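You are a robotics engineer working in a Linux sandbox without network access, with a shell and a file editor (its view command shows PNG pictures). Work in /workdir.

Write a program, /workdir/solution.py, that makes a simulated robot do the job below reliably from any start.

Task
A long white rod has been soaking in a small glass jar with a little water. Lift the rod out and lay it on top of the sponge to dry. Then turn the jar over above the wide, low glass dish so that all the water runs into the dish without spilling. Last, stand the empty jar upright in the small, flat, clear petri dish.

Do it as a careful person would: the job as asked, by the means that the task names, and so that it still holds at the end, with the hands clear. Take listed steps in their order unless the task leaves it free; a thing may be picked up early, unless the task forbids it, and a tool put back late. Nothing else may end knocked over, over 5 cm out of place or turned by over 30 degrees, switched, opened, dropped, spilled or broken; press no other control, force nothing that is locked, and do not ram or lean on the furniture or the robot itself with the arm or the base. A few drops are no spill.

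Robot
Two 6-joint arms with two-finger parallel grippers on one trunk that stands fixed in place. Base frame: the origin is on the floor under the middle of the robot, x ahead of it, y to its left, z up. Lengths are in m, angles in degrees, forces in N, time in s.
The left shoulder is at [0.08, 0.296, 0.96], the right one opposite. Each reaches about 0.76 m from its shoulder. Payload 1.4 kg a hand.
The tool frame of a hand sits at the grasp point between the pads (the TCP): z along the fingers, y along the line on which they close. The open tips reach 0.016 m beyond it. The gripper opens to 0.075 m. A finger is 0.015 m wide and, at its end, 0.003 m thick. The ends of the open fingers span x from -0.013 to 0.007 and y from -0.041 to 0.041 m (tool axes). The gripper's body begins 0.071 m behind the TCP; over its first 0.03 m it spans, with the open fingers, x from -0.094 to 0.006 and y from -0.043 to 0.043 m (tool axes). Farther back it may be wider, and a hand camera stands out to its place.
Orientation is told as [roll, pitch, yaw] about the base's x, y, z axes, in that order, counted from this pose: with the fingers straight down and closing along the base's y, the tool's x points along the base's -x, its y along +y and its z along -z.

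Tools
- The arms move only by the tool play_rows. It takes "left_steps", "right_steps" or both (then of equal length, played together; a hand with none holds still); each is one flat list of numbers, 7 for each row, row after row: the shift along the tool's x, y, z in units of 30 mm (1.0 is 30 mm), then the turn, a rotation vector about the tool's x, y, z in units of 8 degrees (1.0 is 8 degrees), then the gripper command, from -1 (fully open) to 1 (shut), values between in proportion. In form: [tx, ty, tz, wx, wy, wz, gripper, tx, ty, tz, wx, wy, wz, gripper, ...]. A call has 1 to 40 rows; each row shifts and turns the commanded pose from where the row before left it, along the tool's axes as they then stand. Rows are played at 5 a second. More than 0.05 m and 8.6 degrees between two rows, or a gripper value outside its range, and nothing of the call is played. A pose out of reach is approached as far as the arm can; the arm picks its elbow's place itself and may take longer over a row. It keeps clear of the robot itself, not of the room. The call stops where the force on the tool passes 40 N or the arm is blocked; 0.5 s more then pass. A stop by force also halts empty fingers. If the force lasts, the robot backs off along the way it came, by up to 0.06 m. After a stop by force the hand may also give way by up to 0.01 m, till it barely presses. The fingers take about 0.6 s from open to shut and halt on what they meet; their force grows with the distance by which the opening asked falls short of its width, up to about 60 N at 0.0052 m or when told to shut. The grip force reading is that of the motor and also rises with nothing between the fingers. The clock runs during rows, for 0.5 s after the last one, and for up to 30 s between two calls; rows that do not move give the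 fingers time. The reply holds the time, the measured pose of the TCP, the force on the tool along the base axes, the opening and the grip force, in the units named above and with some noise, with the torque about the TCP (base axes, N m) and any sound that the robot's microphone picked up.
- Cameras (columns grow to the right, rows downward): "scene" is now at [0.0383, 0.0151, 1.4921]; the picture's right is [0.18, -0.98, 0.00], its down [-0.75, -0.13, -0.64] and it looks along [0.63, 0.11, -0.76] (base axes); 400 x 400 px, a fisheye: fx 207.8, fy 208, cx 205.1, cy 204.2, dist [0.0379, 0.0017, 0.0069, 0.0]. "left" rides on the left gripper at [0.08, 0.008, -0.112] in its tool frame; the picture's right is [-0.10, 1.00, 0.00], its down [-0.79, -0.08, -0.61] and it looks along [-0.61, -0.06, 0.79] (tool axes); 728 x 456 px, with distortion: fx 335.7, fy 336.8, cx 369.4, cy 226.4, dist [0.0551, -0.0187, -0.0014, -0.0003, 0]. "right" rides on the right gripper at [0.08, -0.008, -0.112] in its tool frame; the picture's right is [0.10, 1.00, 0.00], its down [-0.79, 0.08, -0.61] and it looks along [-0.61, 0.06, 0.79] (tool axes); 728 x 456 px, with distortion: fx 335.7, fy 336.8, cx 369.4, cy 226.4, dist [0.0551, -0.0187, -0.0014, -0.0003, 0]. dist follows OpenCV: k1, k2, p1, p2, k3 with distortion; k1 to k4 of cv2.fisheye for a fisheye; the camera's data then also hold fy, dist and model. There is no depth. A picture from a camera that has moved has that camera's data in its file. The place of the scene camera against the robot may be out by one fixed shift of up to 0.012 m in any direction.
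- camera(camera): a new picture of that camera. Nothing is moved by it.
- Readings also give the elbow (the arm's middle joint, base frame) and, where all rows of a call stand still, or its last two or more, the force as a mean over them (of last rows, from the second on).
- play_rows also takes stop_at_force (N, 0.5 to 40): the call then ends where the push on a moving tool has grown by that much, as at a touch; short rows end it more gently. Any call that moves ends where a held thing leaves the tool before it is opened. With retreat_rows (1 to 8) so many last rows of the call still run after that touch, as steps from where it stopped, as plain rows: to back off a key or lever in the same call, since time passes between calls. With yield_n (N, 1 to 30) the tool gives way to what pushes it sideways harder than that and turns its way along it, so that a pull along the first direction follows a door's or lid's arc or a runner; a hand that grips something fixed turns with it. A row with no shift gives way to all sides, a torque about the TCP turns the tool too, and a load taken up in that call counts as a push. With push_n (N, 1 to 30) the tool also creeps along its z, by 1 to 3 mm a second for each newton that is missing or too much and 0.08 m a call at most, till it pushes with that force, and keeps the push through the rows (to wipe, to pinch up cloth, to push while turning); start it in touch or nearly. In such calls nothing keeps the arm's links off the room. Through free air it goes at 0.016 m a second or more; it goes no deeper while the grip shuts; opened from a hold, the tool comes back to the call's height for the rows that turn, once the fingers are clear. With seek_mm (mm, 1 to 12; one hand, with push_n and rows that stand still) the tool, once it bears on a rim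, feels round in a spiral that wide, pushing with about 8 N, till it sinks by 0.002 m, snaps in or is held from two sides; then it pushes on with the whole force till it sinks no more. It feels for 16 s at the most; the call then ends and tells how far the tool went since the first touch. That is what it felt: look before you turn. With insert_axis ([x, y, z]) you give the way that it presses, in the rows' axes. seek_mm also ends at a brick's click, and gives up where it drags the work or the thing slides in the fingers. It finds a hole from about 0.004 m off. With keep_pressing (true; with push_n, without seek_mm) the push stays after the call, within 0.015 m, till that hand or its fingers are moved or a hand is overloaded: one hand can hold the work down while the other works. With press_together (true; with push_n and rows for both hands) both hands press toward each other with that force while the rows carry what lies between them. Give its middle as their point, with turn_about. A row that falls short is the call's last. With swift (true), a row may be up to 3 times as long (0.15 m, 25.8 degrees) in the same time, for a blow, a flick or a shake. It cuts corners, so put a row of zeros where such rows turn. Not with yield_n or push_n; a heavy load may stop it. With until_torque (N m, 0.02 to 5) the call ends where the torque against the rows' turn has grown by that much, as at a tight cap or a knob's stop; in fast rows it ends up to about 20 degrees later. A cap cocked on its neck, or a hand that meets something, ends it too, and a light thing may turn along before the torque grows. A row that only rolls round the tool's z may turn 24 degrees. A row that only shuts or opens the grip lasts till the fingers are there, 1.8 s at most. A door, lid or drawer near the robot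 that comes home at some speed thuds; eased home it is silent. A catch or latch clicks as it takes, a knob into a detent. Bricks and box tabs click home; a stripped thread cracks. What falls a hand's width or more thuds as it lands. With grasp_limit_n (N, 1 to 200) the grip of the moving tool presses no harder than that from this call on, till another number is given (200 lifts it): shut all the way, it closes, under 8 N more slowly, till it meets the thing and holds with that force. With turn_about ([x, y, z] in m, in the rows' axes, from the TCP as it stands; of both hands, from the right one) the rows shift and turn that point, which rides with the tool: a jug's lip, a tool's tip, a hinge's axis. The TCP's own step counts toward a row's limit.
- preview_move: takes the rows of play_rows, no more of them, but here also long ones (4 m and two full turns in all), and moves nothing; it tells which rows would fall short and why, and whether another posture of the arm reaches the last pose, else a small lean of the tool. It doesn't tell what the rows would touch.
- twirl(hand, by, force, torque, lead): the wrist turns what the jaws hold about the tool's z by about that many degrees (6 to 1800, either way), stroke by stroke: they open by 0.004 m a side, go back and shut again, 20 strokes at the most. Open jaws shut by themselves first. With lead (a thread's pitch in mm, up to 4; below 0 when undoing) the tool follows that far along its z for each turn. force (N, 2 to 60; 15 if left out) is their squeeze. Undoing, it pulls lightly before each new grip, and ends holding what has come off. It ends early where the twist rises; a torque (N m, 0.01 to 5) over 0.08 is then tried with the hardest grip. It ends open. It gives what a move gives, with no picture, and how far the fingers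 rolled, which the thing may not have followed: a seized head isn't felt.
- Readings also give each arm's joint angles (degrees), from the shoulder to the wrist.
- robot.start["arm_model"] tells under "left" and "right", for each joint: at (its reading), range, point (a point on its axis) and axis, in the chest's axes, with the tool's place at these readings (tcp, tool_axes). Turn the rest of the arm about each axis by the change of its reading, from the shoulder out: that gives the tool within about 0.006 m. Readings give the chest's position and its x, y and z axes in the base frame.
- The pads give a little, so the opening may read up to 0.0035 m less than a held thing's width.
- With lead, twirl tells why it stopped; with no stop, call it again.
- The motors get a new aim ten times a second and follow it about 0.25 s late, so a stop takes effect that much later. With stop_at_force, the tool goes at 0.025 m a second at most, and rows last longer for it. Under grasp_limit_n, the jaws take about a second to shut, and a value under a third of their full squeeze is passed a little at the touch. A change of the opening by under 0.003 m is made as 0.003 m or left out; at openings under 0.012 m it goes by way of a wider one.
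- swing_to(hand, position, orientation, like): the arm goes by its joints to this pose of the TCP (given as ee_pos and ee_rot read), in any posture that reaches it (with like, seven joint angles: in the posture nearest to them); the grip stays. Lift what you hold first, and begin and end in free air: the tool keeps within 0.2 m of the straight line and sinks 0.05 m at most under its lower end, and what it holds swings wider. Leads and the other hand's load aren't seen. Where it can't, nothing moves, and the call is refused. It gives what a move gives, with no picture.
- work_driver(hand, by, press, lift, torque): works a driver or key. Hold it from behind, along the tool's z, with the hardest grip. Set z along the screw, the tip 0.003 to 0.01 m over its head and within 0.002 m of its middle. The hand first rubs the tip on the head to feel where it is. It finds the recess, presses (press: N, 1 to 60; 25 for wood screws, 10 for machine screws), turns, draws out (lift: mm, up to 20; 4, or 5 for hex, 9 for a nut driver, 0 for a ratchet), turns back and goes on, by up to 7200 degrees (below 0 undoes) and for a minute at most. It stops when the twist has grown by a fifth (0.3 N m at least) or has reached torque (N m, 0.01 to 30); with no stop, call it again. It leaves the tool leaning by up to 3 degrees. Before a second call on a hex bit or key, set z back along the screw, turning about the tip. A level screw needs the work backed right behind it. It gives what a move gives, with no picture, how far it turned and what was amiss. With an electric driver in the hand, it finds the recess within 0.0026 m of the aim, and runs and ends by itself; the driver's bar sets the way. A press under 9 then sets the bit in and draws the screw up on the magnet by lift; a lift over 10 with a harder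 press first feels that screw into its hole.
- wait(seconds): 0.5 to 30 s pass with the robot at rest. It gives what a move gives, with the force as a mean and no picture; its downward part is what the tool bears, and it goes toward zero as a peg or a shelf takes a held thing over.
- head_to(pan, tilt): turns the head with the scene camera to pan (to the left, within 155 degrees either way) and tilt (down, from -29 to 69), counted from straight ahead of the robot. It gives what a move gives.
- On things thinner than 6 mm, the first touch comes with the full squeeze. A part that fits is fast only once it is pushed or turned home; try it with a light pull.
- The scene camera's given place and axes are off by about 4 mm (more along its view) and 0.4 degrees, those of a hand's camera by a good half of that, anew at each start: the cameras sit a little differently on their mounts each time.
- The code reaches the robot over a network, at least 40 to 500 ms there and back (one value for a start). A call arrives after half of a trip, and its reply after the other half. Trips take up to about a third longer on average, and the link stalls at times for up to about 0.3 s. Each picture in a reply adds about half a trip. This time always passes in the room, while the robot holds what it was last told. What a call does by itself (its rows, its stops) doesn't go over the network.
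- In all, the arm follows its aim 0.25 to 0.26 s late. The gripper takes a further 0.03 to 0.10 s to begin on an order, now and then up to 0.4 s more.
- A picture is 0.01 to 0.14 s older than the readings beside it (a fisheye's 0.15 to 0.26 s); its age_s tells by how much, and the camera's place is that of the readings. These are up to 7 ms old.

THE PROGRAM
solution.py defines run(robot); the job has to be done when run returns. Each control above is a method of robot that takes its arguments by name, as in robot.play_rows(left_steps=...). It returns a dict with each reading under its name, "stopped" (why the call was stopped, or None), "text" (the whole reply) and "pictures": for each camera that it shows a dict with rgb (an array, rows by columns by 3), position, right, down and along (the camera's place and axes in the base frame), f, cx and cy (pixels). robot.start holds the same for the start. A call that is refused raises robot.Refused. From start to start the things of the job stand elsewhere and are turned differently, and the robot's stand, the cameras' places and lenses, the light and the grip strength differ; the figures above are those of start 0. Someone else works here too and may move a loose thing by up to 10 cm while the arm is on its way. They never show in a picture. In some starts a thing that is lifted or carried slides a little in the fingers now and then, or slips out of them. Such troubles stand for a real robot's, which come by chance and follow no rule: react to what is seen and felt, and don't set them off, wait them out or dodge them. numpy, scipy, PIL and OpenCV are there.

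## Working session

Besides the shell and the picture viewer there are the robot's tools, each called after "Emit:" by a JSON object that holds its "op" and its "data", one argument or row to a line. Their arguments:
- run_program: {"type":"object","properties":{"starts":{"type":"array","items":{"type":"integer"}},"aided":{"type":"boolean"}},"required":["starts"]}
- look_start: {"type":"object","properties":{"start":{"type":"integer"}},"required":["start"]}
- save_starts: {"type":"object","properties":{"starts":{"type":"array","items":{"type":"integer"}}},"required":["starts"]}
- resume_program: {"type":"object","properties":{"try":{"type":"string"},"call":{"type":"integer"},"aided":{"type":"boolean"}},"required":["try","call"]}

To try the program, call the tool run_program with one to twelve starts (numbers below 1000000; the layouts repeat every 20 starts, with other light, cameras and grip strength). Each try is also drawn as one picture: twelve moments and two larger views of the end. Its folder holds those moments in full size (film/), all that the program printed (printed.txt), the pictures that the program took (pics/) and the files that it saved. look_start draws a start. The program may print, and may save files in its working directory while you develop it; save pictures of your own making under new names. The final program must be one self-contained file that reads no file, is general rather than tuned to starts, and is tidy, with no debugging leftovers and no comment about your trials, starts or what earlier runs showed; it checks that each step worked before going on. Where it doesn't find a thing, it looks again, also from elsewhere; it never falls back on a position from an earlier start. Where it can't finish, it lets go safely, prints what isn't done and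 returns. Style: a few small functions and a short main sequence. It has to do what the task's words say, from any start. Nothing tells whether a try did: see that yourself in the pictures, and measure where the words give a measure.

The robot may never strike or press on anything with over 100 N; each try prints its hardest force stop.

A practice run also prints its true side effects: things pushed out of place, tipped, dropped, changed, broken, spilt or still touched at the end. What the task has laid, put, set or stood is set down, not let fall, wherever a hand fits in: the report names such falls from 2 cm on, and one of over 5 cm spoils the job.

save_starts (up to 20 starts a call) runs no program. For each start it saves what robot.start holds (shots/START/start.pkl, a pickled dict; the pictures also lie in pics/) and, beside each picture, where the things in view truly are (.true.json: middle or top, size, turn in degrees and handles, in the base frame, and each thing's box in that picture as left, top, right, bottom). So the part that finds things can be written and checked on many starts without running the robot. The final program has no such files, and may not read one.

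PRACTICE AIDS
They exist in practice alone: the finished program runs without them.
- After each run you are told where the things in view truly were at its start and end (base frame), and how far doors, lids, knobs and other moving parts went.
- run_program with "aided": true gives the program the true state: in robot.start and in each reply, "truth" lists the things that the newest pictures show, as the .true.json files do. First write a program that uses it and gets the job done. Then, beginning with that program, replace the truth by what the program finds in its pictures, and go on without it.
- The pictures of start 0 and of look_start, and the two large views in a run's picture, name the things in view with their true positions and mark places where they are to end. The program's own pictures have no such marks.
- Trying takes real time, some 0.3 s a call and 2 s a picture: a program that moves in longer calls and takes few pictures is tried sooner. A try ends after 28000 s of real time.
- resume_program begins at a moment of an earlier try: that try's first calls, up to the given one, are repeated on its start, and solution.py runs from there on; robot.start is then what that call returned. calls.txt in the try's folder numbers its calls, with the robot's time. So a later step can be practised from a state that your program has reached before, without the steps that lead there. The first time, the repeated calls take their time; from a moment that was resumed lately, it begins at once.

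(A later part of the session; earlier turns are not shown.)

```bash
cd /workdir; sed -n 1,520p /tmp/final_080.py
```

```text
"""Lay the rod on the sponge, empty the jar into the wide dish, stand the jar in the petri dish.

The arm's readings are some degrees off, so every picture is matched against the known
shapes of the things; a Kalman filter learns their places and the arm's error together.
Lengths are in m; angles are in radians unless a name or a docstring says degrees.
"""
import itertools
from collections import namedtuple
from functools import partial

import cv2
import numpy as np
from scipy.ndimage import map_coordinates
from scipy.optimize import least_squares
from scipy.spatial.transform import Rotation

DEG = np.pi / 180
UP = np.array([0.0, 0.0, 1.0])

TABLE = 0.88
JAR_R, JAR_H, JAR_FLOOR, WALL, WATER_DEPTH = 0.033, 0.110, 0.008, 0.003, 0.019
DISH_R, DISH_H, DISH_FLOOR = 0.100, 0.085, 0.004
PETRI_R, PETRI_H, PETRI_FLOOR = 0.044, 0.014, 0.004
SPONGE_HALF, SPONGE_H, SCOURER = np.array([0.046, 0.031]), 0.032, 0.007
ROD_R, ROD_HALF, ROD_LEAN = 0.004, 0.100, 26 * DEG
FULL_JAR, EMPTY_JAR = 2.3, 1.9  # weights in N

ARM_BASE = {"left": np.array([0.06, 0.3, 0.96]), "right": np.array([0.06, -0.3, 0.96])}
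SHOULDER, UPPER_ARM, FOREARM, FOREARM_BEND, WRIST = 0.02, 0.264, 0.2522, 13.76 * DEG, 0.074
WRIST_TO_TCP = np.array([0.044, 0.0, 0.1663])
JOINT_LOW = np.array([-140, -85, 28, -83, -83, -117]) * DEG  # the arm gives way if told to straighten its elbow
JOINT_HIGH = np.array([140, 115, 170, 83, 83, 117]) * DEG
STIFFNESS = np.array([80.0, 75.0, 75.0, 9.5, 9.5, 9.5])
FRICTION = np.array([0.1, 0.7, 0.45, 0.55, 0.25, 0.2]) * DEG
JOINT_ERROR = np.array([0, 0.8, -0.2, 1.5, 0, 0]) * DEG  # true less read angle, until pictures tell better
JOINT_DOUBT = np.array([0.6, 0.6, 0.6, 2.7, 1.8, 2.4]) * DEG
OPEN, PADS_GIVE = 0.075, 0.0035
FINGERS_DOWN = np.diag([-1.0, 1.0, -1.0])


class Trouble(Exception):
    """A step didn't work."""


class Impasse(Trouble):
    """A step can't be done by this arm or with this hold."""


def need(condition, complaint, kind=Trouble):
    if not condition:
        raise kind(complaint)


# ---------------------------------------------------------------- geometry
# A pose is the place and the axes of the TCP; a hold is such a pose in a held thing's own frame.

def vec(*parts):
    """Stack broadcastable components along a new last axis."""
    return np.stack(np.broadcast_arrays(*parts), -1)


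def unit(v):
    return v / (np.linalg.norm(v, axis=-1, keepdims=True) + 1e-12)


def level(azimuth):
    return vec(np.cos(azimuth), np.sin(azimuth), 0.0)


def bearing(v):
    return np.arctan2(v[..., 1], v[..., 0])


def at(xy, height=0.0):
    """The point at that height above a place on the table."""
    return vec(xy[..., 0], xy[..., 1], TABLE + height)


def turn(rotvec):
    return Rotation.from_rotvec(rotvec).as_matrix()


def facing(azimuth, pitch, roll=0.0):
    """Tool axes with the fingers toward azimuth, pitched down from level, then rolled."""
    return Rotation.from_euler("ZYZ", vec(azimuth, pitch + np.pi / 2, roll)).as_matrix()


def placed(point, frame, hold):
    """The pose for a hold on a thing that is at that point with those axes."""
    return point + frame @ hold[0], frame @ hold[1]


def raised(pose, height):
    return pose[0] + height * UP, pose[1]


def backed(pose, distance):
    return pose[0] - distance * pose[1][:, 2], pose[1]


def nudged(pose, errors):
    """The pose shifted by the first three errors and turned by the last three."""
    return pose[0] + errors[..., :3], turn(errors[..., 3:]) @ pose[1]


def line(start, end, count=4):
    """Poses along the straight way from one pose to another."""
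    twist = Rotation.from_matrix(end[1] @ start[1].T).as_rotvec()
    return [(start[0] + t * (end[0] - start[0]), turn(t * twist) @ start[1]) for t in np.linspace(0, 1, count + 1)[1:]]


def arm_points(side, q):
    """Shoulder, elbow, wrist hinge and wrist centre for joint angles q."""
    out = level(q[..., 0])
    fore = q[..., 1] + q[..., 2] - np.pi / 2
    points = [ARM_BASE[side] + SHOULDER * out]
    for length, pitch in ((UPPER_ARM, q[..., 1] - np.pi / 2), (FOREARM, fore - FOREARM_BEND),
                          (WRIST, fore + q[..., 3])):
        points.append(points[-1] + length * (np.cos(pitch)[..., None] * out - np.sin(pitch)[..., None] * UP))
    return points


def tool_pose(side, q):
    """Place and axes of the TCP for joint angles q."""
    axes = facing(q[..., 0], q[..., 1:4].sum(-1) - np.pi / 2)
    axes = axes @ Rotation.from_euler("XZ", vec(-q[..., 4], q[..., 5])).as_matrix()
    return arm_points(side, q)[-1] + axes @ WRIST_TO_TCP, axes


def joints(side, pos, axes):
    """Joint angles for a pose of the TCP; the arm is stretched where the pose is too far."""
    wrist = pos - axes @ WRIST_TO_TCP - ARM_BASE[side]
    azimuth, fingers = bearing(wrist), axes[:, 2]
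    out, across = level(azimuth), level(azimuth + np.pi / 2)
    pitch = np.arctan2(-fingers[2], fingers @ out)
    ahead, above = wrist @ out - SHOULDER - WRIST * np.cos(pitch), wrist[2] + WRIST * np.sin(pitch)
    span = np.hypot(ahead, above)
    inner = [np.arccos(np.clip((a * a + span * span - b * b) / (2 * a * span), -1, 1))
             for a, b in ((UPPER_ARM, FOREARM), (FOREARM, UPPER_ARM))]
    shoulder = np.pi / 2 - np.arctan2(above, ahead) - inner[0]
    elbow = inner[0] + inner[1] + FOREARM_BEND
    unrolled = facing(azimuth, pitch)[:, 0]
    roll = np.arctan2(axes[:, 0] @ np.cross(fingers, unrolled), axes[:, 0] @ unrolled)
    return np.array([azimuth, shoulder, elbow, pitch + np.pi / 2 - shoulder - elbow,
                     np.arcsin(np.clip(fingers @ across, -1, 1)), roll])


def within_limits(q):
    """Joint angles that the arm can take steadily; it falls short of too far a pose without sinking."""
    lack = np.maximum(JOINT_LOW[2] + 3 * DEG - q[..., 2:3], 0)
    return np.clip(q + lack * [0, -0.5, 1, -0.5, 0, 0], JOINT_LOW, JOINT_HIGH)


# ---------------------------------------------------------------- outlines
# An outline function maps many guesses of a thing's place (one a row) and the eye to curves.
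# Each curve runs so that its darker side, or the rod, is on its left, and names its kind of edge.

SHADE, GREEN, TINT, LINE, FAT_LINE, EITHER, WHITE = range(7)


def arc(centre, radius, start, end, count):
    angles = np.linspace(start, end, count, axis=-1)
    return centre[:, None] + radius * level(angles)


def stroke(start, end, count):
    return np.linspace(start, end, count, axis=1)


def flanks(foot, eye, radius, low, high):
    """Both sides of an upright cylinder between two heights."""
    near = bearing(eye - foot)
    half = np.arccos(radius / np.maximum(np.linalg.norm((eye - foot)[:, :2], axis=1), 1.01 * radius))
    right, left = foot + radius * level(near + half), foot + radius * level(near - half)
    return [(stroke(right + low * UP, right + high * UP, 15), SHADE),
            (stroke(left + high * UP, left + low * UP, 15), SHADE)]


def glass_outline(foot, eye, radius, height, floor, kind):
    """Both sides of an upright glass, the front of its floor and both halves of its rim."""
    top, near = foot + height * UP, bearing(eye - foot)
    return flanks(foot, eye, radius, 0.012, 0.96 * height) + [
        (arc(foot + floor * UP, radius - WALL, near - 1.1, near + 1.1, 13), kind),
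        (arc(top, radius - 0.001, near + 2.0, near + 2 * np.pi - 2.0, 11), kind),
        (arc(top, radius - WALL, near + 1.0, near - 1.0, 13), kind)]


def jar_outline(place, eye):
    return glass_outline(at(place, place[:, 2]), eye, JAR_R, JAR_H, JAR_FLOOR, SHADE)


def held_jar_outline(height, is_full, state, eye):
    """The jar below fingers that held it at that height; its state is how far it slid and how deep its water is.
    From so near, its wall and its floor have two edges each; the water's far edge is the surest of all."""
    slide, depth = state[:, :1], state[:, 1:]
    foot, grip = at(np.zeros(2), -abs(slide[:, 0])), height + abs(slide)
    near, span = bearing(eye - foot), (np.maximum(grip - 0.062, 0.012), grip - 0.004)
    arcs = [(0, -1.1, 1.1, 18), (JAR_FLOOR, -1.1, 1.1, 18),
            (JAR_FLOOR + depth, 2.0, 2 * np.pi - 2.0, 36 if is_full else 18)]
    return (flanks(foot, eye, JAR_R, *span) + flanks(foot, eye, JAR_R - WALL, *span)
            + [(arc(foot + z * UP, JAR_R - WALL, near + a, near + b, count), SHADE) for z, a, b, count in arcs])


def dish_outline(place, eye):
    return glass_outline(at(place), eye, DISH_R, DISH_H, DISH_FLOOR, TINT)


def petri_outline(place, eye):
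    start = np.zeros(len(place))
    return [(arc(at(place, PETRI_H), PETRI_R - 0.0008, start, start + 2 * np.pi, 49), LINE)]


def sponge_outline(place, eye):
    """The green layer: its upper edge on the far sides, its lower edge on the near ones."""
    curves = []
    for quarter in range(4):
        out, along = (level(place[:, 2] + k * np.pi / 2) for k in (quarter, quarter + 1))
        middle = at(place, SPONGE_H) + SPONGE_HALF[quarter % 2] * out
        middle[:, 2] -= SCOURER * (((eye - middle) * out).sum(-1) > 0)
        half = (SPONGE_HALF[1 - quarter % 2] - 0.008) * along
        curves.append((stroke(middle - half, middle + half, 11), GREEN))
    return curves


def rod_axis(name, place):
    """The rod's middle and its direction (upward, if it leans) from its entry in the World."""
    if name == "rod on table":
        return at(place, ROD_R), level(place[..., 2])
    if name == "rod on sponge":
        return at(place[..., :2] + place[..., 2:4], SPONGE_H + ROD_R), level(place[..., 4])
    out, lean = level(place[..., 2]), place[..., 3:]
    along = np.sin(lean) * out + np.cos(lean) * UP
    on_rim = at(place, JAR_H) + (JAR_R - WALL - ROD_R / np.cos(lean)) * out
    return on_rim + (ROD_HALF - (JAR_H - JAR_FLOOR - 0.002) / np.cos(lean)) * along, along


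def rod_outline(name, place, eye):
    """The rod's flanks and free ends. In the jar its end tells a lean toward the eye from one away;
    on the table its ends tell it from other long edges."""
    middle, along = rod_axis(name, place)
    flank, half = ROD_R * unit(np.cross(along, eye - middle)), ROD_HALF * along
    ends, weight, shown = {"rod in jar": ([1], 8, 0.5), "rod on sponge": ([1, -1], 4, 0.96),
                           "rod on table": ([1, -1], 10, 0.96)}[name]
    start, end = middle - shown * half, middle + 0.96 * half
    return [(stroke(start + flank, end + flank, 18), EITHER), (stroke(end - flank, start - flank, 18), EITHER)] + [
        (stroke(middle + k * (half + flank / 2), middle + k * (half - flank / 2), weight), EITHER) for k in ends]


# ---------------------------------------------------------------- pictures

class View:
    """A picture, prepared for matching outlines against it.

    carrier maps rows of six errors to the true poses of the head or the hand that took it."""

    def __init__(self, name, picture, carrier):
        self.name, self.lens, self.carrier, self.eye = name, picture, carrier, np.array(picture["position"])
        self.axes = np.array([picture["right"], picture["down"], picture["along"]]).T
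        pos, axes = carrier(np.zeros(6))
        self.mount = (self.eye - pos) @ axes, axes.T @ self.axes
        rgb = cv2.GaussianBlur(picture["rgb"].astype(np.float32), (0, 0), 0.8) + 10
        rgb /= np.percentile(rgb, 90, axis=(0, 1)).astype(np.float32)
        shade, square = np.log(rgb.mean(2)), np.ones((3, 3), np.uint8)
        solid = np.uint8((shade < -1.0) | (rgb.min(2) < 0.75 * rgb.max(2)))
        clear, white = (np.where(spread(solid, square), np.nan, 1.0) for spread in (cv2.dilate, cv2.erode))
        fine, blue = (layer - cv2.GaussianBlur(layer, (0, 0), 6) for layer in (shade, np.log(rgb[..., 2])))
        self.layers = {SHADE: clear * fine / 0.016, TINT: clear * blue / 0.012,
                       GREEN: -np.clip(np.log(rgb[..., 1] / rgb[..., 0]), -0.1, 0.25) / 0.1,
                       LINE: clear * shade / 0.015, FAT_LINE: clear * cv2.erode(shade, square, iterations=3) / 0.03,
                       EITHER: shade / 0.05, WHITE: white * shade / 0.05}

    def pixels(self, points):
        """Pixels of points given in the camera's own axes."""
        x, y, z = np.moveaxis(points, -1, 0)
        k = self.lens["dist"]
        if self.lens["model"] == "fisheye":
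            r = np.hypot(x, y) + 1e-9
            angle = np.arctan2(r, z)
            scale = angle * np.polyval([k[3], k[2], k[1], k[0], 1], angle ** 2) / r
            u, v = x * scale, y * scale
        else:
            x, y = x / np.maximum(z, 1e-3), y / np.maximum(z, 1e-3)
            r2 = np.minimum(x * x + y * y, 2.5)
            scale = np.polyval([k[4], k[1], k[0], 1], r2) + 2 * (k[2] * y + k[3] * x) * (r2 < 2.5)
            u, v = x * scale + k[3] * r2, y * scale + k[2] * r2
        return vec(self.lens["f"] * u + self.lens["cx"], self.lens["fy"] * v + self.lens["cy"])

    def hide(self, centres, radii):
        """Leave out what lies behind these balls."""
        points = (centres - self.eye) @ self.axes
        for (u, v), radius in zip(self.pixels(points), self.lens["f"] * radii / np.linalg.norm(points, axis=1)):
            for layer in self.layers.values():
                cv2.circle(layer, (int(u), int(v)), int(radius), np.nan, -1)

    def trace(self, outline, guesses):
        """Pixels, normals toward the brighter side and kinds along an outline, for rows of
        guesses that hold the six errors of the camera's carrier and then the thing's place."""
        eye, axes = placed(*self.carrier(guesses[:, :6]), self.mount)
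        spots, normals, kinds = [], [], []
        for points, kind in outline(guesses[:, 6:], eye):
            uv = self.pixels((points - eye[:, None]) @ axes)
            step = np.gradient(uv, axis=1)
            spots.append(uv)
            normals.append(unit(vec(-step[..., 1], step[..., 0])))
            kinds += [kind] * uv.shape[1]
        return np.concatenate(spots, 1), np.concatenate(normals, 1), np.array(kinds)

    def contrast(self, spots, normals, kinds, reach):
        """How strongly the picture shows the expected edge at each spot; nan outside it."""
        out = np.empty(spots.shape[:-1])
        for kind in set(kinds):
            def sample(layer, shift):
                uv = spots[:, kinds == kind] + shift * normals[:, kinds == kind]
                return map_coordinates(self.layers[layer], [uv[..., 1], uv[..., 0]], order=1, cval=np.nan)
            if kind == LINE:
                layer, step = (FAT_LINE, 2.5 * reach) if reach > 2 else (LINE, reach)
                edge = np.minimum(sample(layer, step), sample(layer, -step)) - sample(layer, 0)
            elif kind == EITHER:
                edge = abs(sample(EITHER, reach) - sample(WHITE, -reach))
            else:
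                edge = sample(kind, reach) - sample(kind, -reach)
            out[:, kinds == kind] = edge
        return out

    def share(self, outline, guess):
        """How much of an outline lies in the picture."""
        spots = self.trace(outline, guess[None])[0][0]
        return ((spots > 0) & (spots < self.lens["rgb"].shape[1::-1])).all(1).mean()

    def match(self, outline, guesses, reach, shown):
        """From -1 to 1: how well the picture bears out each guess, of which that share must be in view."""
        scores = []
        for part in np.array_split(guesses, len(guesses) // 2000 + 1):
            spots, normals, kinds = self.trace(outline, part)
            across = self.contrast(spots, normals, kinds, reach)
            along = np.nan_to_num(self.contrast(spots, normals[..., ::-1] * [-1, 1], kinds, reach))
            fit = across * abs(across) / (across ** 2 + np.where(kinds == LINE, 0, 4) * along ** 2 + 0.5)
            scores.append(np.nansum(fit, 1) / np.maximum(np.isfinite(fit).sum(1), shown * len(kinds)))
        return np.concatenate(scores)


def search(view, outline, mean, cov, spread=0.0, count=2000, shown=0.85):
    """The best of many random guesses, bred over some rounds, and how well it matches."""
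    random = np.random.default_rng(0)
    spread = np.r_[np.zeros(6), spread + 0 * mean[6:]]
    weight = np.linalg.inv(cov + np.diag(spread ** 2))
    guesses = random.multivariate_normal(mean, cov, count) + random.uniform(-1, 1, (count, len(mean))) * spread
    jitter = 0.3 * cov + np.diag(spread ** 2) * 8 / count ** (2 / max(np.count_nonzero(spread), 2))
    for keep, reach in ((60, 3.0), (20, 2.5), (8, 2.0), (4, 1.5), (1, 1.5)):
        surprise = np.einsum("ij,jk,ik->i", guesses - mean, weight, guesses - mean)
        scores = view.match(outline, guesses, reach, shown) - 0.003 * surprise
        kept = guesses[np.argsort(-scores)[:keep]]
        offspring = np.repeat(kept, 1500 // keep, 0)
        guesses = np.vstack([kept, offspring + random.multivariate_normal(0 * mean, jitter, len(offspring))])
        jitter = jitter * 0.4
    return kept[0], scores.max()


def refine(view, outline, guess, mean, cov):
    """Fit an outline to the nearest edges, held by a prior; the fit and its covariance."""
    root = np.linalg.cholesky(cov)
    z = np.linalg.solve(root, guess - mean)
    for window in (4.0, 3.0, 2.0):
        spots, normals, kinds = view.trace(outline, (mean + root @ z)[None])
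        shifts = np.arange(-window, window + 0.1, 0.25)
        band = spots + shifts[:, None, None] * normals
        contrast = np.nan_to_num(view.contrast(band, np.broadcast_to(normals, band.shape), kinds, 1.2))
        peak = (contrast * np.exp(-0.5 * (shifts[:, None] / window) ** 2)).argmax(0)
        edges = spots[0] + shifts[peak, None] * normals[0]
        trust = np.tanh(np.maximum(contrast.max(0), 0) / 2) * (abs(shifts[peak]) < window)

        def misfit(z):
            gaps = ((view.trace(outline, (mean + root @ z)[None])[0][0] - edges) * normals[0]).sum(-1)
            return np.r_[trust * gaps / (1 + (gaps / window * 3) ** 2) ** 0.35, z]
        fit = least_squares(misfit, z, diff_step=1e-4, max_nfev=8)
        z = fit.x
    return mean + root @ z, root @ np.linalg.inv(fit.jac.T @ fit.jac) @ root.T


# ---------------------------------------------------------------- what is known

SLOTS = {"scene": range(0, 6), "left": range(6, 12), "right": range(12, 18),
         "sponge": [18, 19, 20], "rod on sponge": [18, 19, 21, 22, 23],  # x, y, then azimuth or offset and azimuth
         "jar": [24, 25, 26], "rod in jar": [24, 25, 27, 28],  # x, y, then height or azimuth and lean
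         "dish": [29, 30], "petri dish": [31, 32], "rod on table": [33, 34, 35]}
ROD_PLACES = ("rod in jar", "rod on sponge", "rod on table")
# A match is enough if there is no better one round about; a convincing one counts by itself.
# spread is how far to search round the believed place, doubt how well such a search tells the place.
Thing = namedtuple("Thing", "outline enough convincing spread doubt")
THINGS = {"sponge": Thing(sponge_outline, 0.45, 0.52, [0.12, 0.12, 1.6], [0.02, 0.02, 0.2]),
          "dish": Thing(dish_outline, 0.5, 0.6, [0.12, 0.12], [0.02, 0.02]),
          "jar": Thing(jar_outline, 0.33, 0.5, [0.12, 0.12, 0], [0.02, 0.02, 0]),
          "petri dish": Thing(petri_outline, 0.25, 0.32, [0.12, 0.12], [0.02, 0.02])}
THINGS.update({name: Thing(partial(rod_outline, name), *rest) for name, *rest in [
    ("rod in jar", 0.45, 0.63, [0, 0, 3.2, 0], [0, 0, 0.3, 0.02]),
    ("rod on sponge", 0.55, 0.66, [0, 0, 0.03, 0.03, 1.6], [0, 0, 0.01, 0.01, 0.1]),
    ("rod on table", 0.6, 0.72, [0.12, 0.12, 1.6], [0.02, 0.02, 0.2])]})
WORKPLACE, WORKPLACE_HALF = np.array([0.6, 0.0]), np.array([0.25, 0.42])


class World:
    """Kalman filter over the errors of the head and the arms, and the places of the things."""

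    def __init__(self):
        self.mean, self.cov = np.zeros(36), np.eye(36) * 1e-6
        self.set("scene", 0, np.diag([0.008] * 3 + [0.4 * DEG] * 3) ** 2)
        for side in ARM_BASE:
            self.set(side, JOINT_ERROR, np.diag(JOINT_DOUBT) ** 2)
        self["rod in jar"] = 0, 0, 0, ROD_LEAN
        self.known, self.jar_is_full, self.early_landings = set(), True, 0

    def __getitem__(self, name):
        return self.mean[SLOTS[name]]

    def __setitem__(self, name, value):
        self.mean[SLOTS[name]] = value

    def set(self, name, value, cov):
        """Start afresh on those parts of an entry for which cov gives a spread."""
        fresh = np.diag(cov) > 0
        slots = np.array(SLOTS[name])[fresh]
        self.mean[slots] = np.broadcast_to(value, fresh.shape)[fresh]
        self.cov[slots], self.cov[:, slots] = 0, 0
        self.cov[np.ix_(slots, slots)] = cov[np.ix_(fresh, fresh)]

    def put(self, name, place, doubt=1.0):
        """Take a thing to be about there."""
        self.set(name, place, np.diag(doubt * np.array(THINGS[name].doubt)) ** 2)
        self.known.add(name)

    def loosen(self, name, sigma):
        self.cov[SLOTS[name], SLOTS[name]] += np.square(sigma)

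    def is_near(self, name, place, doubt=0.5):
        return name in self.known and (abs(self[name] - place) < doubt * np.maximum(THINGS[name].doubt, 0.02)).all()

    def belief(self, view, name):
        slots = [*SLOTS[view.name], *SLOTS[name]]
        return slots, self.mean[slots], self.cov[np.ix_(slots, slots)]

    def learn(self, view, name, guess):
        slots, mean, cov = self.belief(view, name)
        fit, fit_cov = refine(view, THINGS[name].outline, guess, mean, cov)
        gain = self.cov[:, slots] @ np.linalg.inv(cov)
        self.mean += gain @ (fit - mean)
        self.cov += gain @ (fit_cov - cov) @ gain.T

    def is_in_view(self, view, name):
        return view.share(THINGS[name].outline, self.belief(view, name)[1]) > 0.35

    def locate(self, view, name, roam=False, shown=0.7):
        """Whether a picture shows a thing where it was believed to be. With roam it is also sought round
        that place, or all over if it has none. The head's coarse pictures only count for things that moved."""
        thing, coarse = THINGS[name], view.name == "scene"
        _, mean, cov = self.belief(view, name)
        guess, score = search(view, thing.outline, mean, cov, shown=shown) if name in self.known else (mean, -1)
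        if roam:
            spread, count = thing.spread, 10000
            if name not in self.known and name not in ROD_PLACES:
                mean[6:8], spread, count = WORKPLACE, [*WORKPLACE_HALF, *spread[2:]], 40000
            elsewhere, better = search(view, thing.outline, mean, cov, spread, count)
            if better > max(score + 0.06, thing.convincing):
                agrees = self.is_near(name, elsewhere[6:], 1.25 if coarse else 0.5)
                if not (coarse and agrees):
                    self.put(name, elsewhere[6:])
                    self.learn(view, name, elsewhere)
                    self.loosen(name, 0.3 * coarse * np.array(thing.doubt))
                return agrees
        is_there = score >= (thing.enough if roam else thing.convincing)
        if is_there and not coarse:
            self.learn(view, name, guess)
        return is_there

    def posts(self, *but):
        """The known things, but for these, and the table as upright cylinders (x, y, radius, height)."""
        sizes = {"jar": (JAR_R, JAR_H), "dish": (DISH_R + 0.005, DISH_H), "petri dish": (PETRI_R, PETRI_H),
                 "sponge": (0.052, SPONGE_H)}
        posts = [(0, 0, 9, 0)]
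        for name in self.known.difference(but):
            if name in ROD_PLACES:
                posts += rod_posts(*rod_axis(name, self[name]))
            else:
                posts.append((*self[name][:2], *sizes[name]))
        return posts


def rod_posts(middle, along):
    points = middle + np.outer(np.linspace(-0.95, 0.95, 11), ROD_HALF * along)
    return [(x, y, 0.01, z - TABLE + ROD_R) for x, y, z in points]


# ---------------------------------------------------------------- the arm

NOTHING = np.zeros((0, 4))


def hand_balls(gap):
    """Balls (x, y, z, radius) in tool axes that cover the gripper and its camera."""
    balls = [(-0.044, 0, -0.125, 0.036), (-0.044, 0, -0.166, 0.038), (0.09, 0, -0.125, 0.02), (0.04, 0, -0.125, 0.012)]
    for side in (-1, 1):
        y = gap / 2
        balls += [(-0.002, side * (y + 0.002), 0.006, 0.01), (-0.008, side * (y + 0.004), -0.022, 0.017),
                  (-0.002, side * (y + 0.008), -0.056, 0.017), (-0.04, side * (y + 0.008), -0.06, 0.017),
                  (-0.015, side * 0.025, -0.087, 0.025), (-0.072, side * 0.025, -0.087, 0.025)]
    return np.array(balls)


def cargo_balls(name, hold):
    """Balls in tool axes that outline the rod or the jar in that hold."""
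    if name == "rod":
        points, radius = vec(np.linspace(-ROD_HALF, ROD_HALF, 11), 0.0, 0.0), ROD_R
    else:
        ring = JAR_R * level(np.arange(12) * np.pi / 6)
        points, radius = np.vstack([ring, ring + JAR_H * UP]), 0.0
    return np.c_[(points - hold[0]) @ hold[1], [radius] * len(points)]


def clearance(centres, radii, posts):
    """For each row of balls, their least gap to any of the upright cylinders."""
    posts = np.array(posts)
```

```bash
cd /workdir; sed -n 520,900p /tmp/final_080.py
```

```text
    posts = np.array(posts)
    aside = np.linalg.norm(centres[..., None, :2] - posts[:, :2], axis=-1) - posts[:, 2]
    above = centres[..., None, 2] - TABLE - posts[:, 3]
    gaps = np.hypot(np.maximum(aside, 0), np.maximum(above, 0)) + np.minimum(np.maximum(aside, above), 0)
    return (gaps.min(-1) - radii).min(-1)


def sag(side, q):
    """How far each joint gives way under one newton of load."""
    pos = tool_pose(side, q)[0]
    levers = [((pos - point) * level(q[..., 0])).sum(-1) for point in arm_points(side, q)[:3]]
    return vec(0, *levers, 0, 0) / STIFFNESS


class Arm:
    """Moves one arm to true poses, allowing for its error and for its soft joints."""

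    def __init__(self, robot, world, side):
        self.robot, self.world, self.side = robot, world, side
        self.note(robot.start)
        self.aim = self.goal = self.home = self.last_viewed = self.q
        self.trim, self.load, self.opening = np.zeros(6), 0.0, OPEN
        self.holding = self.hold = self.first_gap = self.way_back = self.other = None

    def note(self, reply):
        axes = Rotation.from_euler("xyz", reply[self.side + "_ee_rot"], degrees=True).as_matrix() @ FINGERS_DOWN
        self.q = joints(self.side, np.array(reply[self.side + "_ee_pos"]), axes)
        self.gap = reply[self.side + "_finger_gap"]

    def zeroing(self, errors):
        """The shift by which the tool's place is read right in the home posture, whatever the joints' errors."""
        return tool_pose(self.side, self.home)[0] - tool_pose(self.side, self.home + errors)[0]

    def pose(self, q, errors=None):
        """Where the tool truly is when the joints read q."""
        errors = self.world[self.side] if errors is None else errors
        pos, axes = tool_pose(self.side, q + errors)
        return pos + self.zeroing(errors), axes

    def readings(self, poses):
        """What the joints read when the tool truly is at these poses."""
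        errors = self.world[self.side]
        shift = self.zeroing(errors)
        return np.array([joints(self.side, pos - shift, axes) for pos, axes in poses]) - errors

    def height_over(self, pose):
        return self.pose(self.q)[0][2] - pose[0][2]

    def toward(self, point):
        return bearing(point[:2] - ARM_BASE[self.side][:2])

    def reaches(self, *poses, margin=2 * DEG):
        """Whether the joints stay that far from their ends in these poses."""
        q = self.readings(poses)
        q = np.vstack([q, q + self.world[self.side] * [0, 0, 0, 1, 1, 1]])
        return min((q - JOINT_LOW).min(), (JOINT_HIGH - q).min()) > margin

    def cargo(self):
        """Balls for what is held; the jar may slide down until the fingers are at its rim."""
        if self.holding == "jar":
            return np.vstack([cargo_balls("jar", raised(self.hold, slide)) for slide in (0, JAR_H - self.hold[0][2])])
        return cargo_balls("rod", self.hold) if self.holding else NOTHING

    def balls(self, readings, gap, cargo):
        """Centres, for each row of readings, and radii of balls that cover forearm, hand and cargo."""
        (pos, axes), (_, elbow, hinge, _) = self.pose(readings), arm_points(self.side, readings)
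        hand = np.vstack([hand_balls(gap), cargo])
        centres = pos[:, None] + hand[:, :3] @ axes.transpose(0, 2, 1)
        return np.concatenate([centres, stroke(hinge, elbow, 6)], 1), np.r_[hand[:, 3], [0.045] * 6]

    def room(self, poses, posts, gap, cargo=NOTHING):
        return clearance(*self.balls(self.readings(poses), gap, cargo), posts).min()

    def play(self, path, load=None):
        """Follow a path of joint readings, one a row, while the load changes to a new value."""
        loads = np.linspace(self.load, self.load if load is None else load, len(path))
        path, loads = np.vstack([path] + [path[-1]] * 4), np.r_[loads, [loads[-1]] * 4]
        lead = np.clip(2 * (path - np.vstack([self.q, self.q, path[:-2]])), -FRICTION, FRICTION)
        aims = path + lead + self.trim - loads[:, None] * sag(self.side, path)
        aims = np.clip(aims, JOINT_LOW - 2 * DEG, JOINT_HIGH + DEG)
        pos, axes = tool_pose(self.side, np.vstack([self.aim, aims]))
        shifts = np.einsum("nji,nj->ni", axes[:-1], np.diff(pos, axis=0)) / 0.03
        turns = Rotation.from_matrix(axes[:-1].transpose(0, 2, 1) @ axes[1:]).as_rotvec(degrees=True) / 8
        rows = np.c_[shifts, turns, [1 - 2 * self.opening / OPEN] * len(path)]
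        for part in np.array_split(np.arange(len(rows)), -(-len(rows) // 40)):
            reply = self.robot.play_rows(**{self.side + "_steps": rows[part].ravel().tolist()})
            self.note(reply)
            self.aim, self.goal, self.load = aims[part[-1]], path[part[-1]], loads[part[-1]]
            self.mind(reply["stopped"] or ("out of reach" if "out of reach" in reply["text"] else ""), len(part))

    def mind(self, stop, last_row):
        """React to a call that was stopped, or in which the held thing was lost."""
        if self.holding and self.gap < {"rod": ROD_R / 2, "jar": 1.75 * JAR_R}[self.holding]:
            if self.holding == "jar":
                self.world.put("jar", [*self.pose(self.q)[0][:2], 0])
            stop, self.holding, self.load = "the %s slipped out" % self.holding, None, 0.0
        if self.load and "blocked" in stop and "row %d " % last_row in stop:
            self.renew_aim()  # at full stretch the sag under a load is taken for a block
        elif stop:
            self.goal, self.trim = within_limits(self.q), np.zeros(6)
            self.aim = self.goal - self.load * sag(self.side, self.goal)
            self.renew_aim()
            raise Trouble("the %s arm stopped: %s" % (self.side, stop))

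    def renew_aim(self):
        """After a stop the commanded pose isn't known; set it anew."""
        pos, axes = tool_pose(self.side, self.aim)
        angles = Rotation.from_matrix(axes @ FINGERS_DOWN).as_euler("xyz", degrees=True)
        self.note(self.robot.swing_to(hand=self.side, position=pos.tolist(), orientation=angles.tolist()))

    def timed(self, knots, speed=0.15, spin=30 * DEG):
        """A path through joint readings that eases in and out."""
        knots = np.vstack([self.goal, within_limits(np.array(knots))])
        fine = np.vstack([np.linspace(a, b, 10, endpoint=False) for a, b in zip(knots, knots[1:])] + [knots[-1]])
        pos, axes = tool_pose(self.side, fine)
        angles = Rotation.from_matrix(axes[:-1].transpose(0, 2, 1) @ axes[1:]).magnitude()
        lengths = np.linalg.norm(np.diff(pos, axis=0), axis=1)
        times = np.r_[0, np.cumsum(np.maximum(lengths / speed, angles / spin) + 1e-6)]
        steps = np.r_[0.3, 0.7, np.ones(int(times[-1] * 5)), 0.7, 0.3]
        ticks = np.cumsum(steps) / steps.sum() * times[-1]
        return np.array([np.interp(ticks, times, column) for column in fine.T]).T

    def move(self, *poses, load=None, **pace):
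        self.play(self.timed(self.readings(poses), **pace), load)

    def travel(self, pose, **pace):
        """Go to a pose, rising as far as it takes to keep clear of the things on the way."""
        def cost(path):
            gaps = clearance(*self.balls(path, self.gap, self.cargo()), self.world.posts())
            return (np.maximum(0.035 - gaps, 0) ** 2).sum() + 1e-5 * len(path)
        end, rises = self.readings([pose])[0], np.outer([0, 6, 12, 18, 26], [0, -DEG, 0, DEG, 0, 0])
        self.play(min((self.timed([self.goal + a, end + b, end], **pace) for a in rises for b in rises), key=cost))

    def settle(self, within=0.0015):
        """Correct the aim until the tool is where it was last sent."""
        for _ in range(4):
            pos, axes = tool_pose(self.side, np.array([self.goal, self.q]))
            twist = Rotation.from_matrix(axes[0].T @ axes[1]).magnitude()
            if np.linalg.norm((pos[0] - pos[1]) * [1, 1, 0.5]) < within and twist < max(1.2 * DEG, 8 * within):
                break
            self.trim = np.clip(self.trim + 0.5 * (self.goal - self.q), -2 * DEG, 2 * DEG)
            self.play([self.goal])

    def reach(self, pose, within=0.0015, speed=0.05):
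        """Go straight to a pose near by and settle there."""
        self.move(*line(self.pose(self.goal), pose), speed=speed)
        self.settle(within)

    def bear(self, load):
        """Take up or give off a load without moving."""
        if load != self.load:
            self.play([self.goal] * 6, load)

    def open(self, opening=OPEN):
        self.holding = None
        if opening != self.opening:
            self.opening = opening
            self.play([self.goal])

    def grasp(self, name, hold, width):
        self.open(0.0)
        need(-0.006 < self.gap - width < 0.002, "the fingers missed the " + name)
        self.holding, self.hold, self.first_gap = name, hold, self.gap
        self.world.known -= set(ROD_PLACES) if name == "rod" else {name}

    def view(self):
        """A picture of the hand's camera; the arm's error may have changed with its posture."""
        drift = 0.15 * DEG + 0.01 * np.linalg.norm(self.q - self.last_viewed)
        self.world.loosen(self.side, drift * np.array([0.5, 0.6, 0.8, 1, 1, 1]))
        self.last_viewed = self.q
        picture = self.robot.camera(camera=self.side)["pictures"][self.side]
        view = View(self.side, picture, partial(self.pose, self.q))
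        if self.holding == "rod":
            (pos, axes), balls = tool_pose(self.side, self.q), self.cargo()
            view.hide(pos + np.linspace(balls[0, :3], balls[-1, :3], 60) @ axes.T, 1.8 * ROD_R)
        return view


# ---------------------------------------------------------------- looking

# to the left of the place looked at, back from it and above it
VIEWPOINTS = [(0, 0.2, 0.23), (-0.12, 0.27, 0.25), (0.14, 0.27, 0.25), (0, 0.32, 0.28)]
# the places to look at for a thing whose own place isn't known
TOUR = [(0.55, -0.17), (0.55, 0.12), (0.7, -0.1), (0.43, -0.2), (0.43, 0.1), (0.65, -0.32)]


def scan(arm):
    """Follow the larger things with the head's camera; those that it shows in their places."""
    picture = arm.robot.camera(camera="scene")["pictures"]["scene"]
    view = View("scene", picture, partial(nudged, (np.array(picture["position"]), np.eye(3))))
    centres, radii = arm.balls(arm.q[None], arm.gap, NOTHING)
    view.hide(centres[0], radii)
    names = [name for name in ("sponge", "dish", "jar") if name != arm.holding]
    return [name for name in names if arm.world.locate(view, name, roam=True, shown=0.5)]


def survey(arm, name):
    """A picture of the hand's camera for a look at one thing; the others in it show the arm's error."""
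    view = arm.view()
    for other in ("sponge", "dish", "petri dish", "jar"):
        if other != name and other in arm.world.known and arm.world.is_in_view(view, other):
            arm.world.locate(view, other)
    return view


def lookout(arm, xy, aside, back, height):
    """A pose from which the hand's camera sees a place below the fingers."""
    xy = xy + aside * level(arm.toward(xy) + np.pi / 2)[:2]
    azimuth = arm.toward(xy)
    poses = [(at(xy, height) - (back + more) * level(azimuth), facing(azimuth, (54 - 90 * more) * DEG))
             for more in sorted(np.arange(-0.1, 0.3, 0.02), key=abs)]
    return next((pose for pose in poses if arm.reaches(pose)), None)


def look(arm, name, viewpoint):
    """Whether a picture from that viewpoint bears out a thing's believed place; if not, it may give a new one."""
    pose = lookout(arm, arm.world[name][:2], *viewpoint)
    if not pose:
        return False
    if not arm.holding:
        arm.open()
    arm.travel(pose)
    scan(arm)
    return arm.world.locate(survey(arm, name), name, roam=True)


def tour(world, name):
    """Where else a thing may be."""
    if name == "rod on table":
        return [world["sponge"][:2], world["jar"][:2], *TOUR]
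    return [] if name in ROD_PLACES else TOUR


def spot(arm, name):
    """Look for a thing until two pictures agree on its place: from all viewpoints, then along its tour."""
    world, places = arm.world, tour(arm.world, name)
    if (name in world.known or not places) and any(look(arm, name, viewpoint) for viewpoint in VIEWPOINTS):
        return True
    for place in places:
        world.known.discard(name)
        world[name] = *place, *world[name][2:]
        look(arm, name, VIEWPOINTS[0])
        if name in world.known and any(look(arm, name, viewpoint) for viewpoint in VIEWPOINTS[1:]):
            return True
    world.known.discard(name)
    return False


def find(arm, *names):
    for name in names:
        need(spot(arm, name), "the %s wasn't found" % name)


def look_again(arm, name):
    """Look for a thing from elsewhere and come back, unless it has moved."""
    before, here = arm.world[name], arm.pose(arm.goal)
    find(arm, name)
    need(arm.world.is_near(name, before), "the %s has moved" % name)
    arm.travel(here, speed=0.1)


def confirm(arm, name, shown=0.7):
    """Make sure that a thing is where it was believed to be, if that place is in view."""
    view = survey(arm, name)
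    if arm.world.is_in_view(view, name) and not arm.world.locate(view, name, shown=shown):
        look_again(arm, name)


def find_rod(arm):
    """Which of its three places the rod is in; where it was last known to be is tried first."""
    for name in sorted(ROD_PLACES, key=lambda name: name not in arm.world.known):
        if spot(arm, name):
            return name
    raise Trouble("the rod wasn't found")


def seen_hold(arm):
    """How the jar sits in the fingers; its own frame stands in for the room.
    It may have crept up a little, but that only shows in a low hold."""
    view, hold = arm.view(), raised(arm.hold, -np.interp(arm.hold[0][2], [0.06, 0.08], [0.006, 0]))
    view.carrier = partial(nudged, placed(at(np.zeros(2)), np.eye(3), hold))
    depth = WATER_DEPTH if arm.world.jar_is_full else 0.0001
    outline, mean = partial(held_jar_outline, hold[0][2], arm.world.jar_is_full), np.r_[np.zeros(7), depth]
    cov = np.diag([0.005, 0.002, 0.002, 0.7 * DEG, 4 * DEG, 0.1 * DEG, 0.45 * (JAR_H - hold[0][2]), 0.2 * depth]) ** 2
    guess, score = search(view, outline, mean, cov, count=20000, shown=1.0)
    if score < 0.35:
        return arm.hold
    fit = refine(view, outline, guess, mean, cov)[0]
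    return raised(nudged(hold, fit[:6]), abs(fit[6]))


# ---------------------------------------------------------------- the rod

def best(options):
    """Of tuples that begin with a merit, the one with the highest, or None."""
    return max(options, key=lambda option: option[0], default=None)


def rod_frame(along, spin):
    """Axes with x along the rod and, if there is no spin about it, z on its upper side."""
    return Rotation.from_euler("ZYX", [bearing(along), -np.arcsin(along[2]), spin]).as_matrix()


def rod_grasps(arm, name):
    """Merit, pose and hold of the ways to pinch the rod: near its top in the jar, else from above."""
    middle, along = rod_axis(name, arm.world[name])
    if name == "rod in jar":
        ends, offsets, shy, spins = [-1], [0.028 - ROD_HALF], 0.0, range(-180, 180, 6)
    else:
        ends, offsets, shy, spins = [-1, 1], [-0.07, -0.035, 0, 0.035, 0.07], 0.011, range(-30, 31, 10)
    for end, offset, slant, spin in itertools.product(ends, offsets, range(-45, 46, 15), spins):
        axes = turn([0, slant * DEG, 0]) @ np.diag([1.0, -1.0, -1.0])
        hold = np.array([offset, 0, 0]) - shy * axes[:, 2], axes
        pose = placed(middle, rod_frame(end * along, spin * DEG), hold)
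        if arm.reaches(pose, backed(pose, 0.06)):
            room = arm.room([pose, backed(pose, 0.03)], arm.world.posts(name), 0.026)
            if room > -0.006:
                yield 100 * min(room, 0.01) - abs(arm.readings([pose])[0, 4]) - abs(slant) * DEG, pose, hold


def take_rod(arm):
    name = next(name for name in ROD_PLACES if name in arm.world.known)
    for approach in (arm.travel, arm.reach):
        plan = best(rod_grasps(arm, name))
        need(plan, "the rod can't be reached", Impasse)
        approach(backed(plan[1], 0.06))
        arm.settle(0.003)
        confirm(arm, name)
    _, pose, hold = best(rod_grasps(arm, name)) or plan
    arm.open(0.026)
    arm.reach(pose)
    arm.grasp("rod", hold, 2 * ROD_R)
    way = way_out_of_jar(arm) if name == "rod in jar" else [raised(pose, 0.05)]
    arm.way_back = name, arm.world[name], way[::-1] + [raised(pose, 0.004)]
    arm.move(*way, speed=0.08)


def way_out_of_jar(arm):
    """Poses that lead the rod's lower end straight to the middle of the jar's mouth and above it."""
    (pos, axes), goal = arm.pose(arm.q), at(arm.world["jar"], JAR_H + 0.04)
    tip = ([ROD_HALF, 0, 0] - arm.hold[0]) @ arm.hold[1]
    ends = [facing(bearing(axes[:, 2]), pitch * DEG) for pitch in range(-45, 46, 5)]
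    end = min((end for end in ends if arm.reaches((goal - end @ tip, end))), key=lambda end: end[2] @ tip, default=axes)
    return [(p - a @ tip, a) for p, a in line((pos + axes @ tip, axes), (goal, end))]


def put_rod_back(arm):
    """Return the rod by the way it came; the jar may have moved since."""
    name, place, way = arm.way_back
    if name == "rod in jar":
        find(arm, "jar")
    way = [(pos + at(arm.world[name]) - at(place), axes) for pos, axes in way]
    arm.travel(way[0])
    arm.move(*way, speed=0.05)
    release_rod(arm, way[-1])
    arm.world.known.add(name)


def over(pose, point):
    """The pose turned alike whose fingers point at a point from above the jar's height."""
    return point + 0.01 * pose[1][:, 0] + 0.11 * pose[1][:, 2] / pose[1][2, 2], pose[1]


def rod_layings(arm, point):
    """Merit and axes of the ways to lay the rod there; it should leave the hand room at the jar later."""
    world = arm.world
    later = [placed(at(world[name]), turn(arm.toward(world[name]) * UP), jar_hold(32 * DEG, 0.065))
             for name in ("jar", "petri dish")]
    later += [backed(pose, 0.04) for pose in later]
    table, *posts = world.posts("sponge")
    for azimuth in np.arange(0, 360, 10) * DEG:
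        rod = rod_posts(point, level(azimuth))
        free = clearance(at(np.array(rod), point[2] - TABLE), ROD_R, posts + [(*world["petri dish"], PETRI_R, JAR_H)])
        merit = 60 * min(arm.room(later, rod, OPEN), 0.025) + 0.3 * abs(np.cos(azimuth - world["sponge"][2]))
        for spin in np.arange(-45, 46, 5) * DEG:
            frame = rod_frame(level(azimuth), spin)
            pose = placed(point, frame, arm.hold)
            if pose[1][2, 2] < -0.55 and arm.reaches(pose, over(pose, point)):
                room = min(free, arm.room([pose], posts, 0.03), arm.room([pose], [table], 0.03) + 0.02)
                if room > 0.005:
                    yield merit + 100 * min(room, 0.025) - abs(spin) - 0.5 * abs(arm.readings([pose])[0, 4]), frame
```

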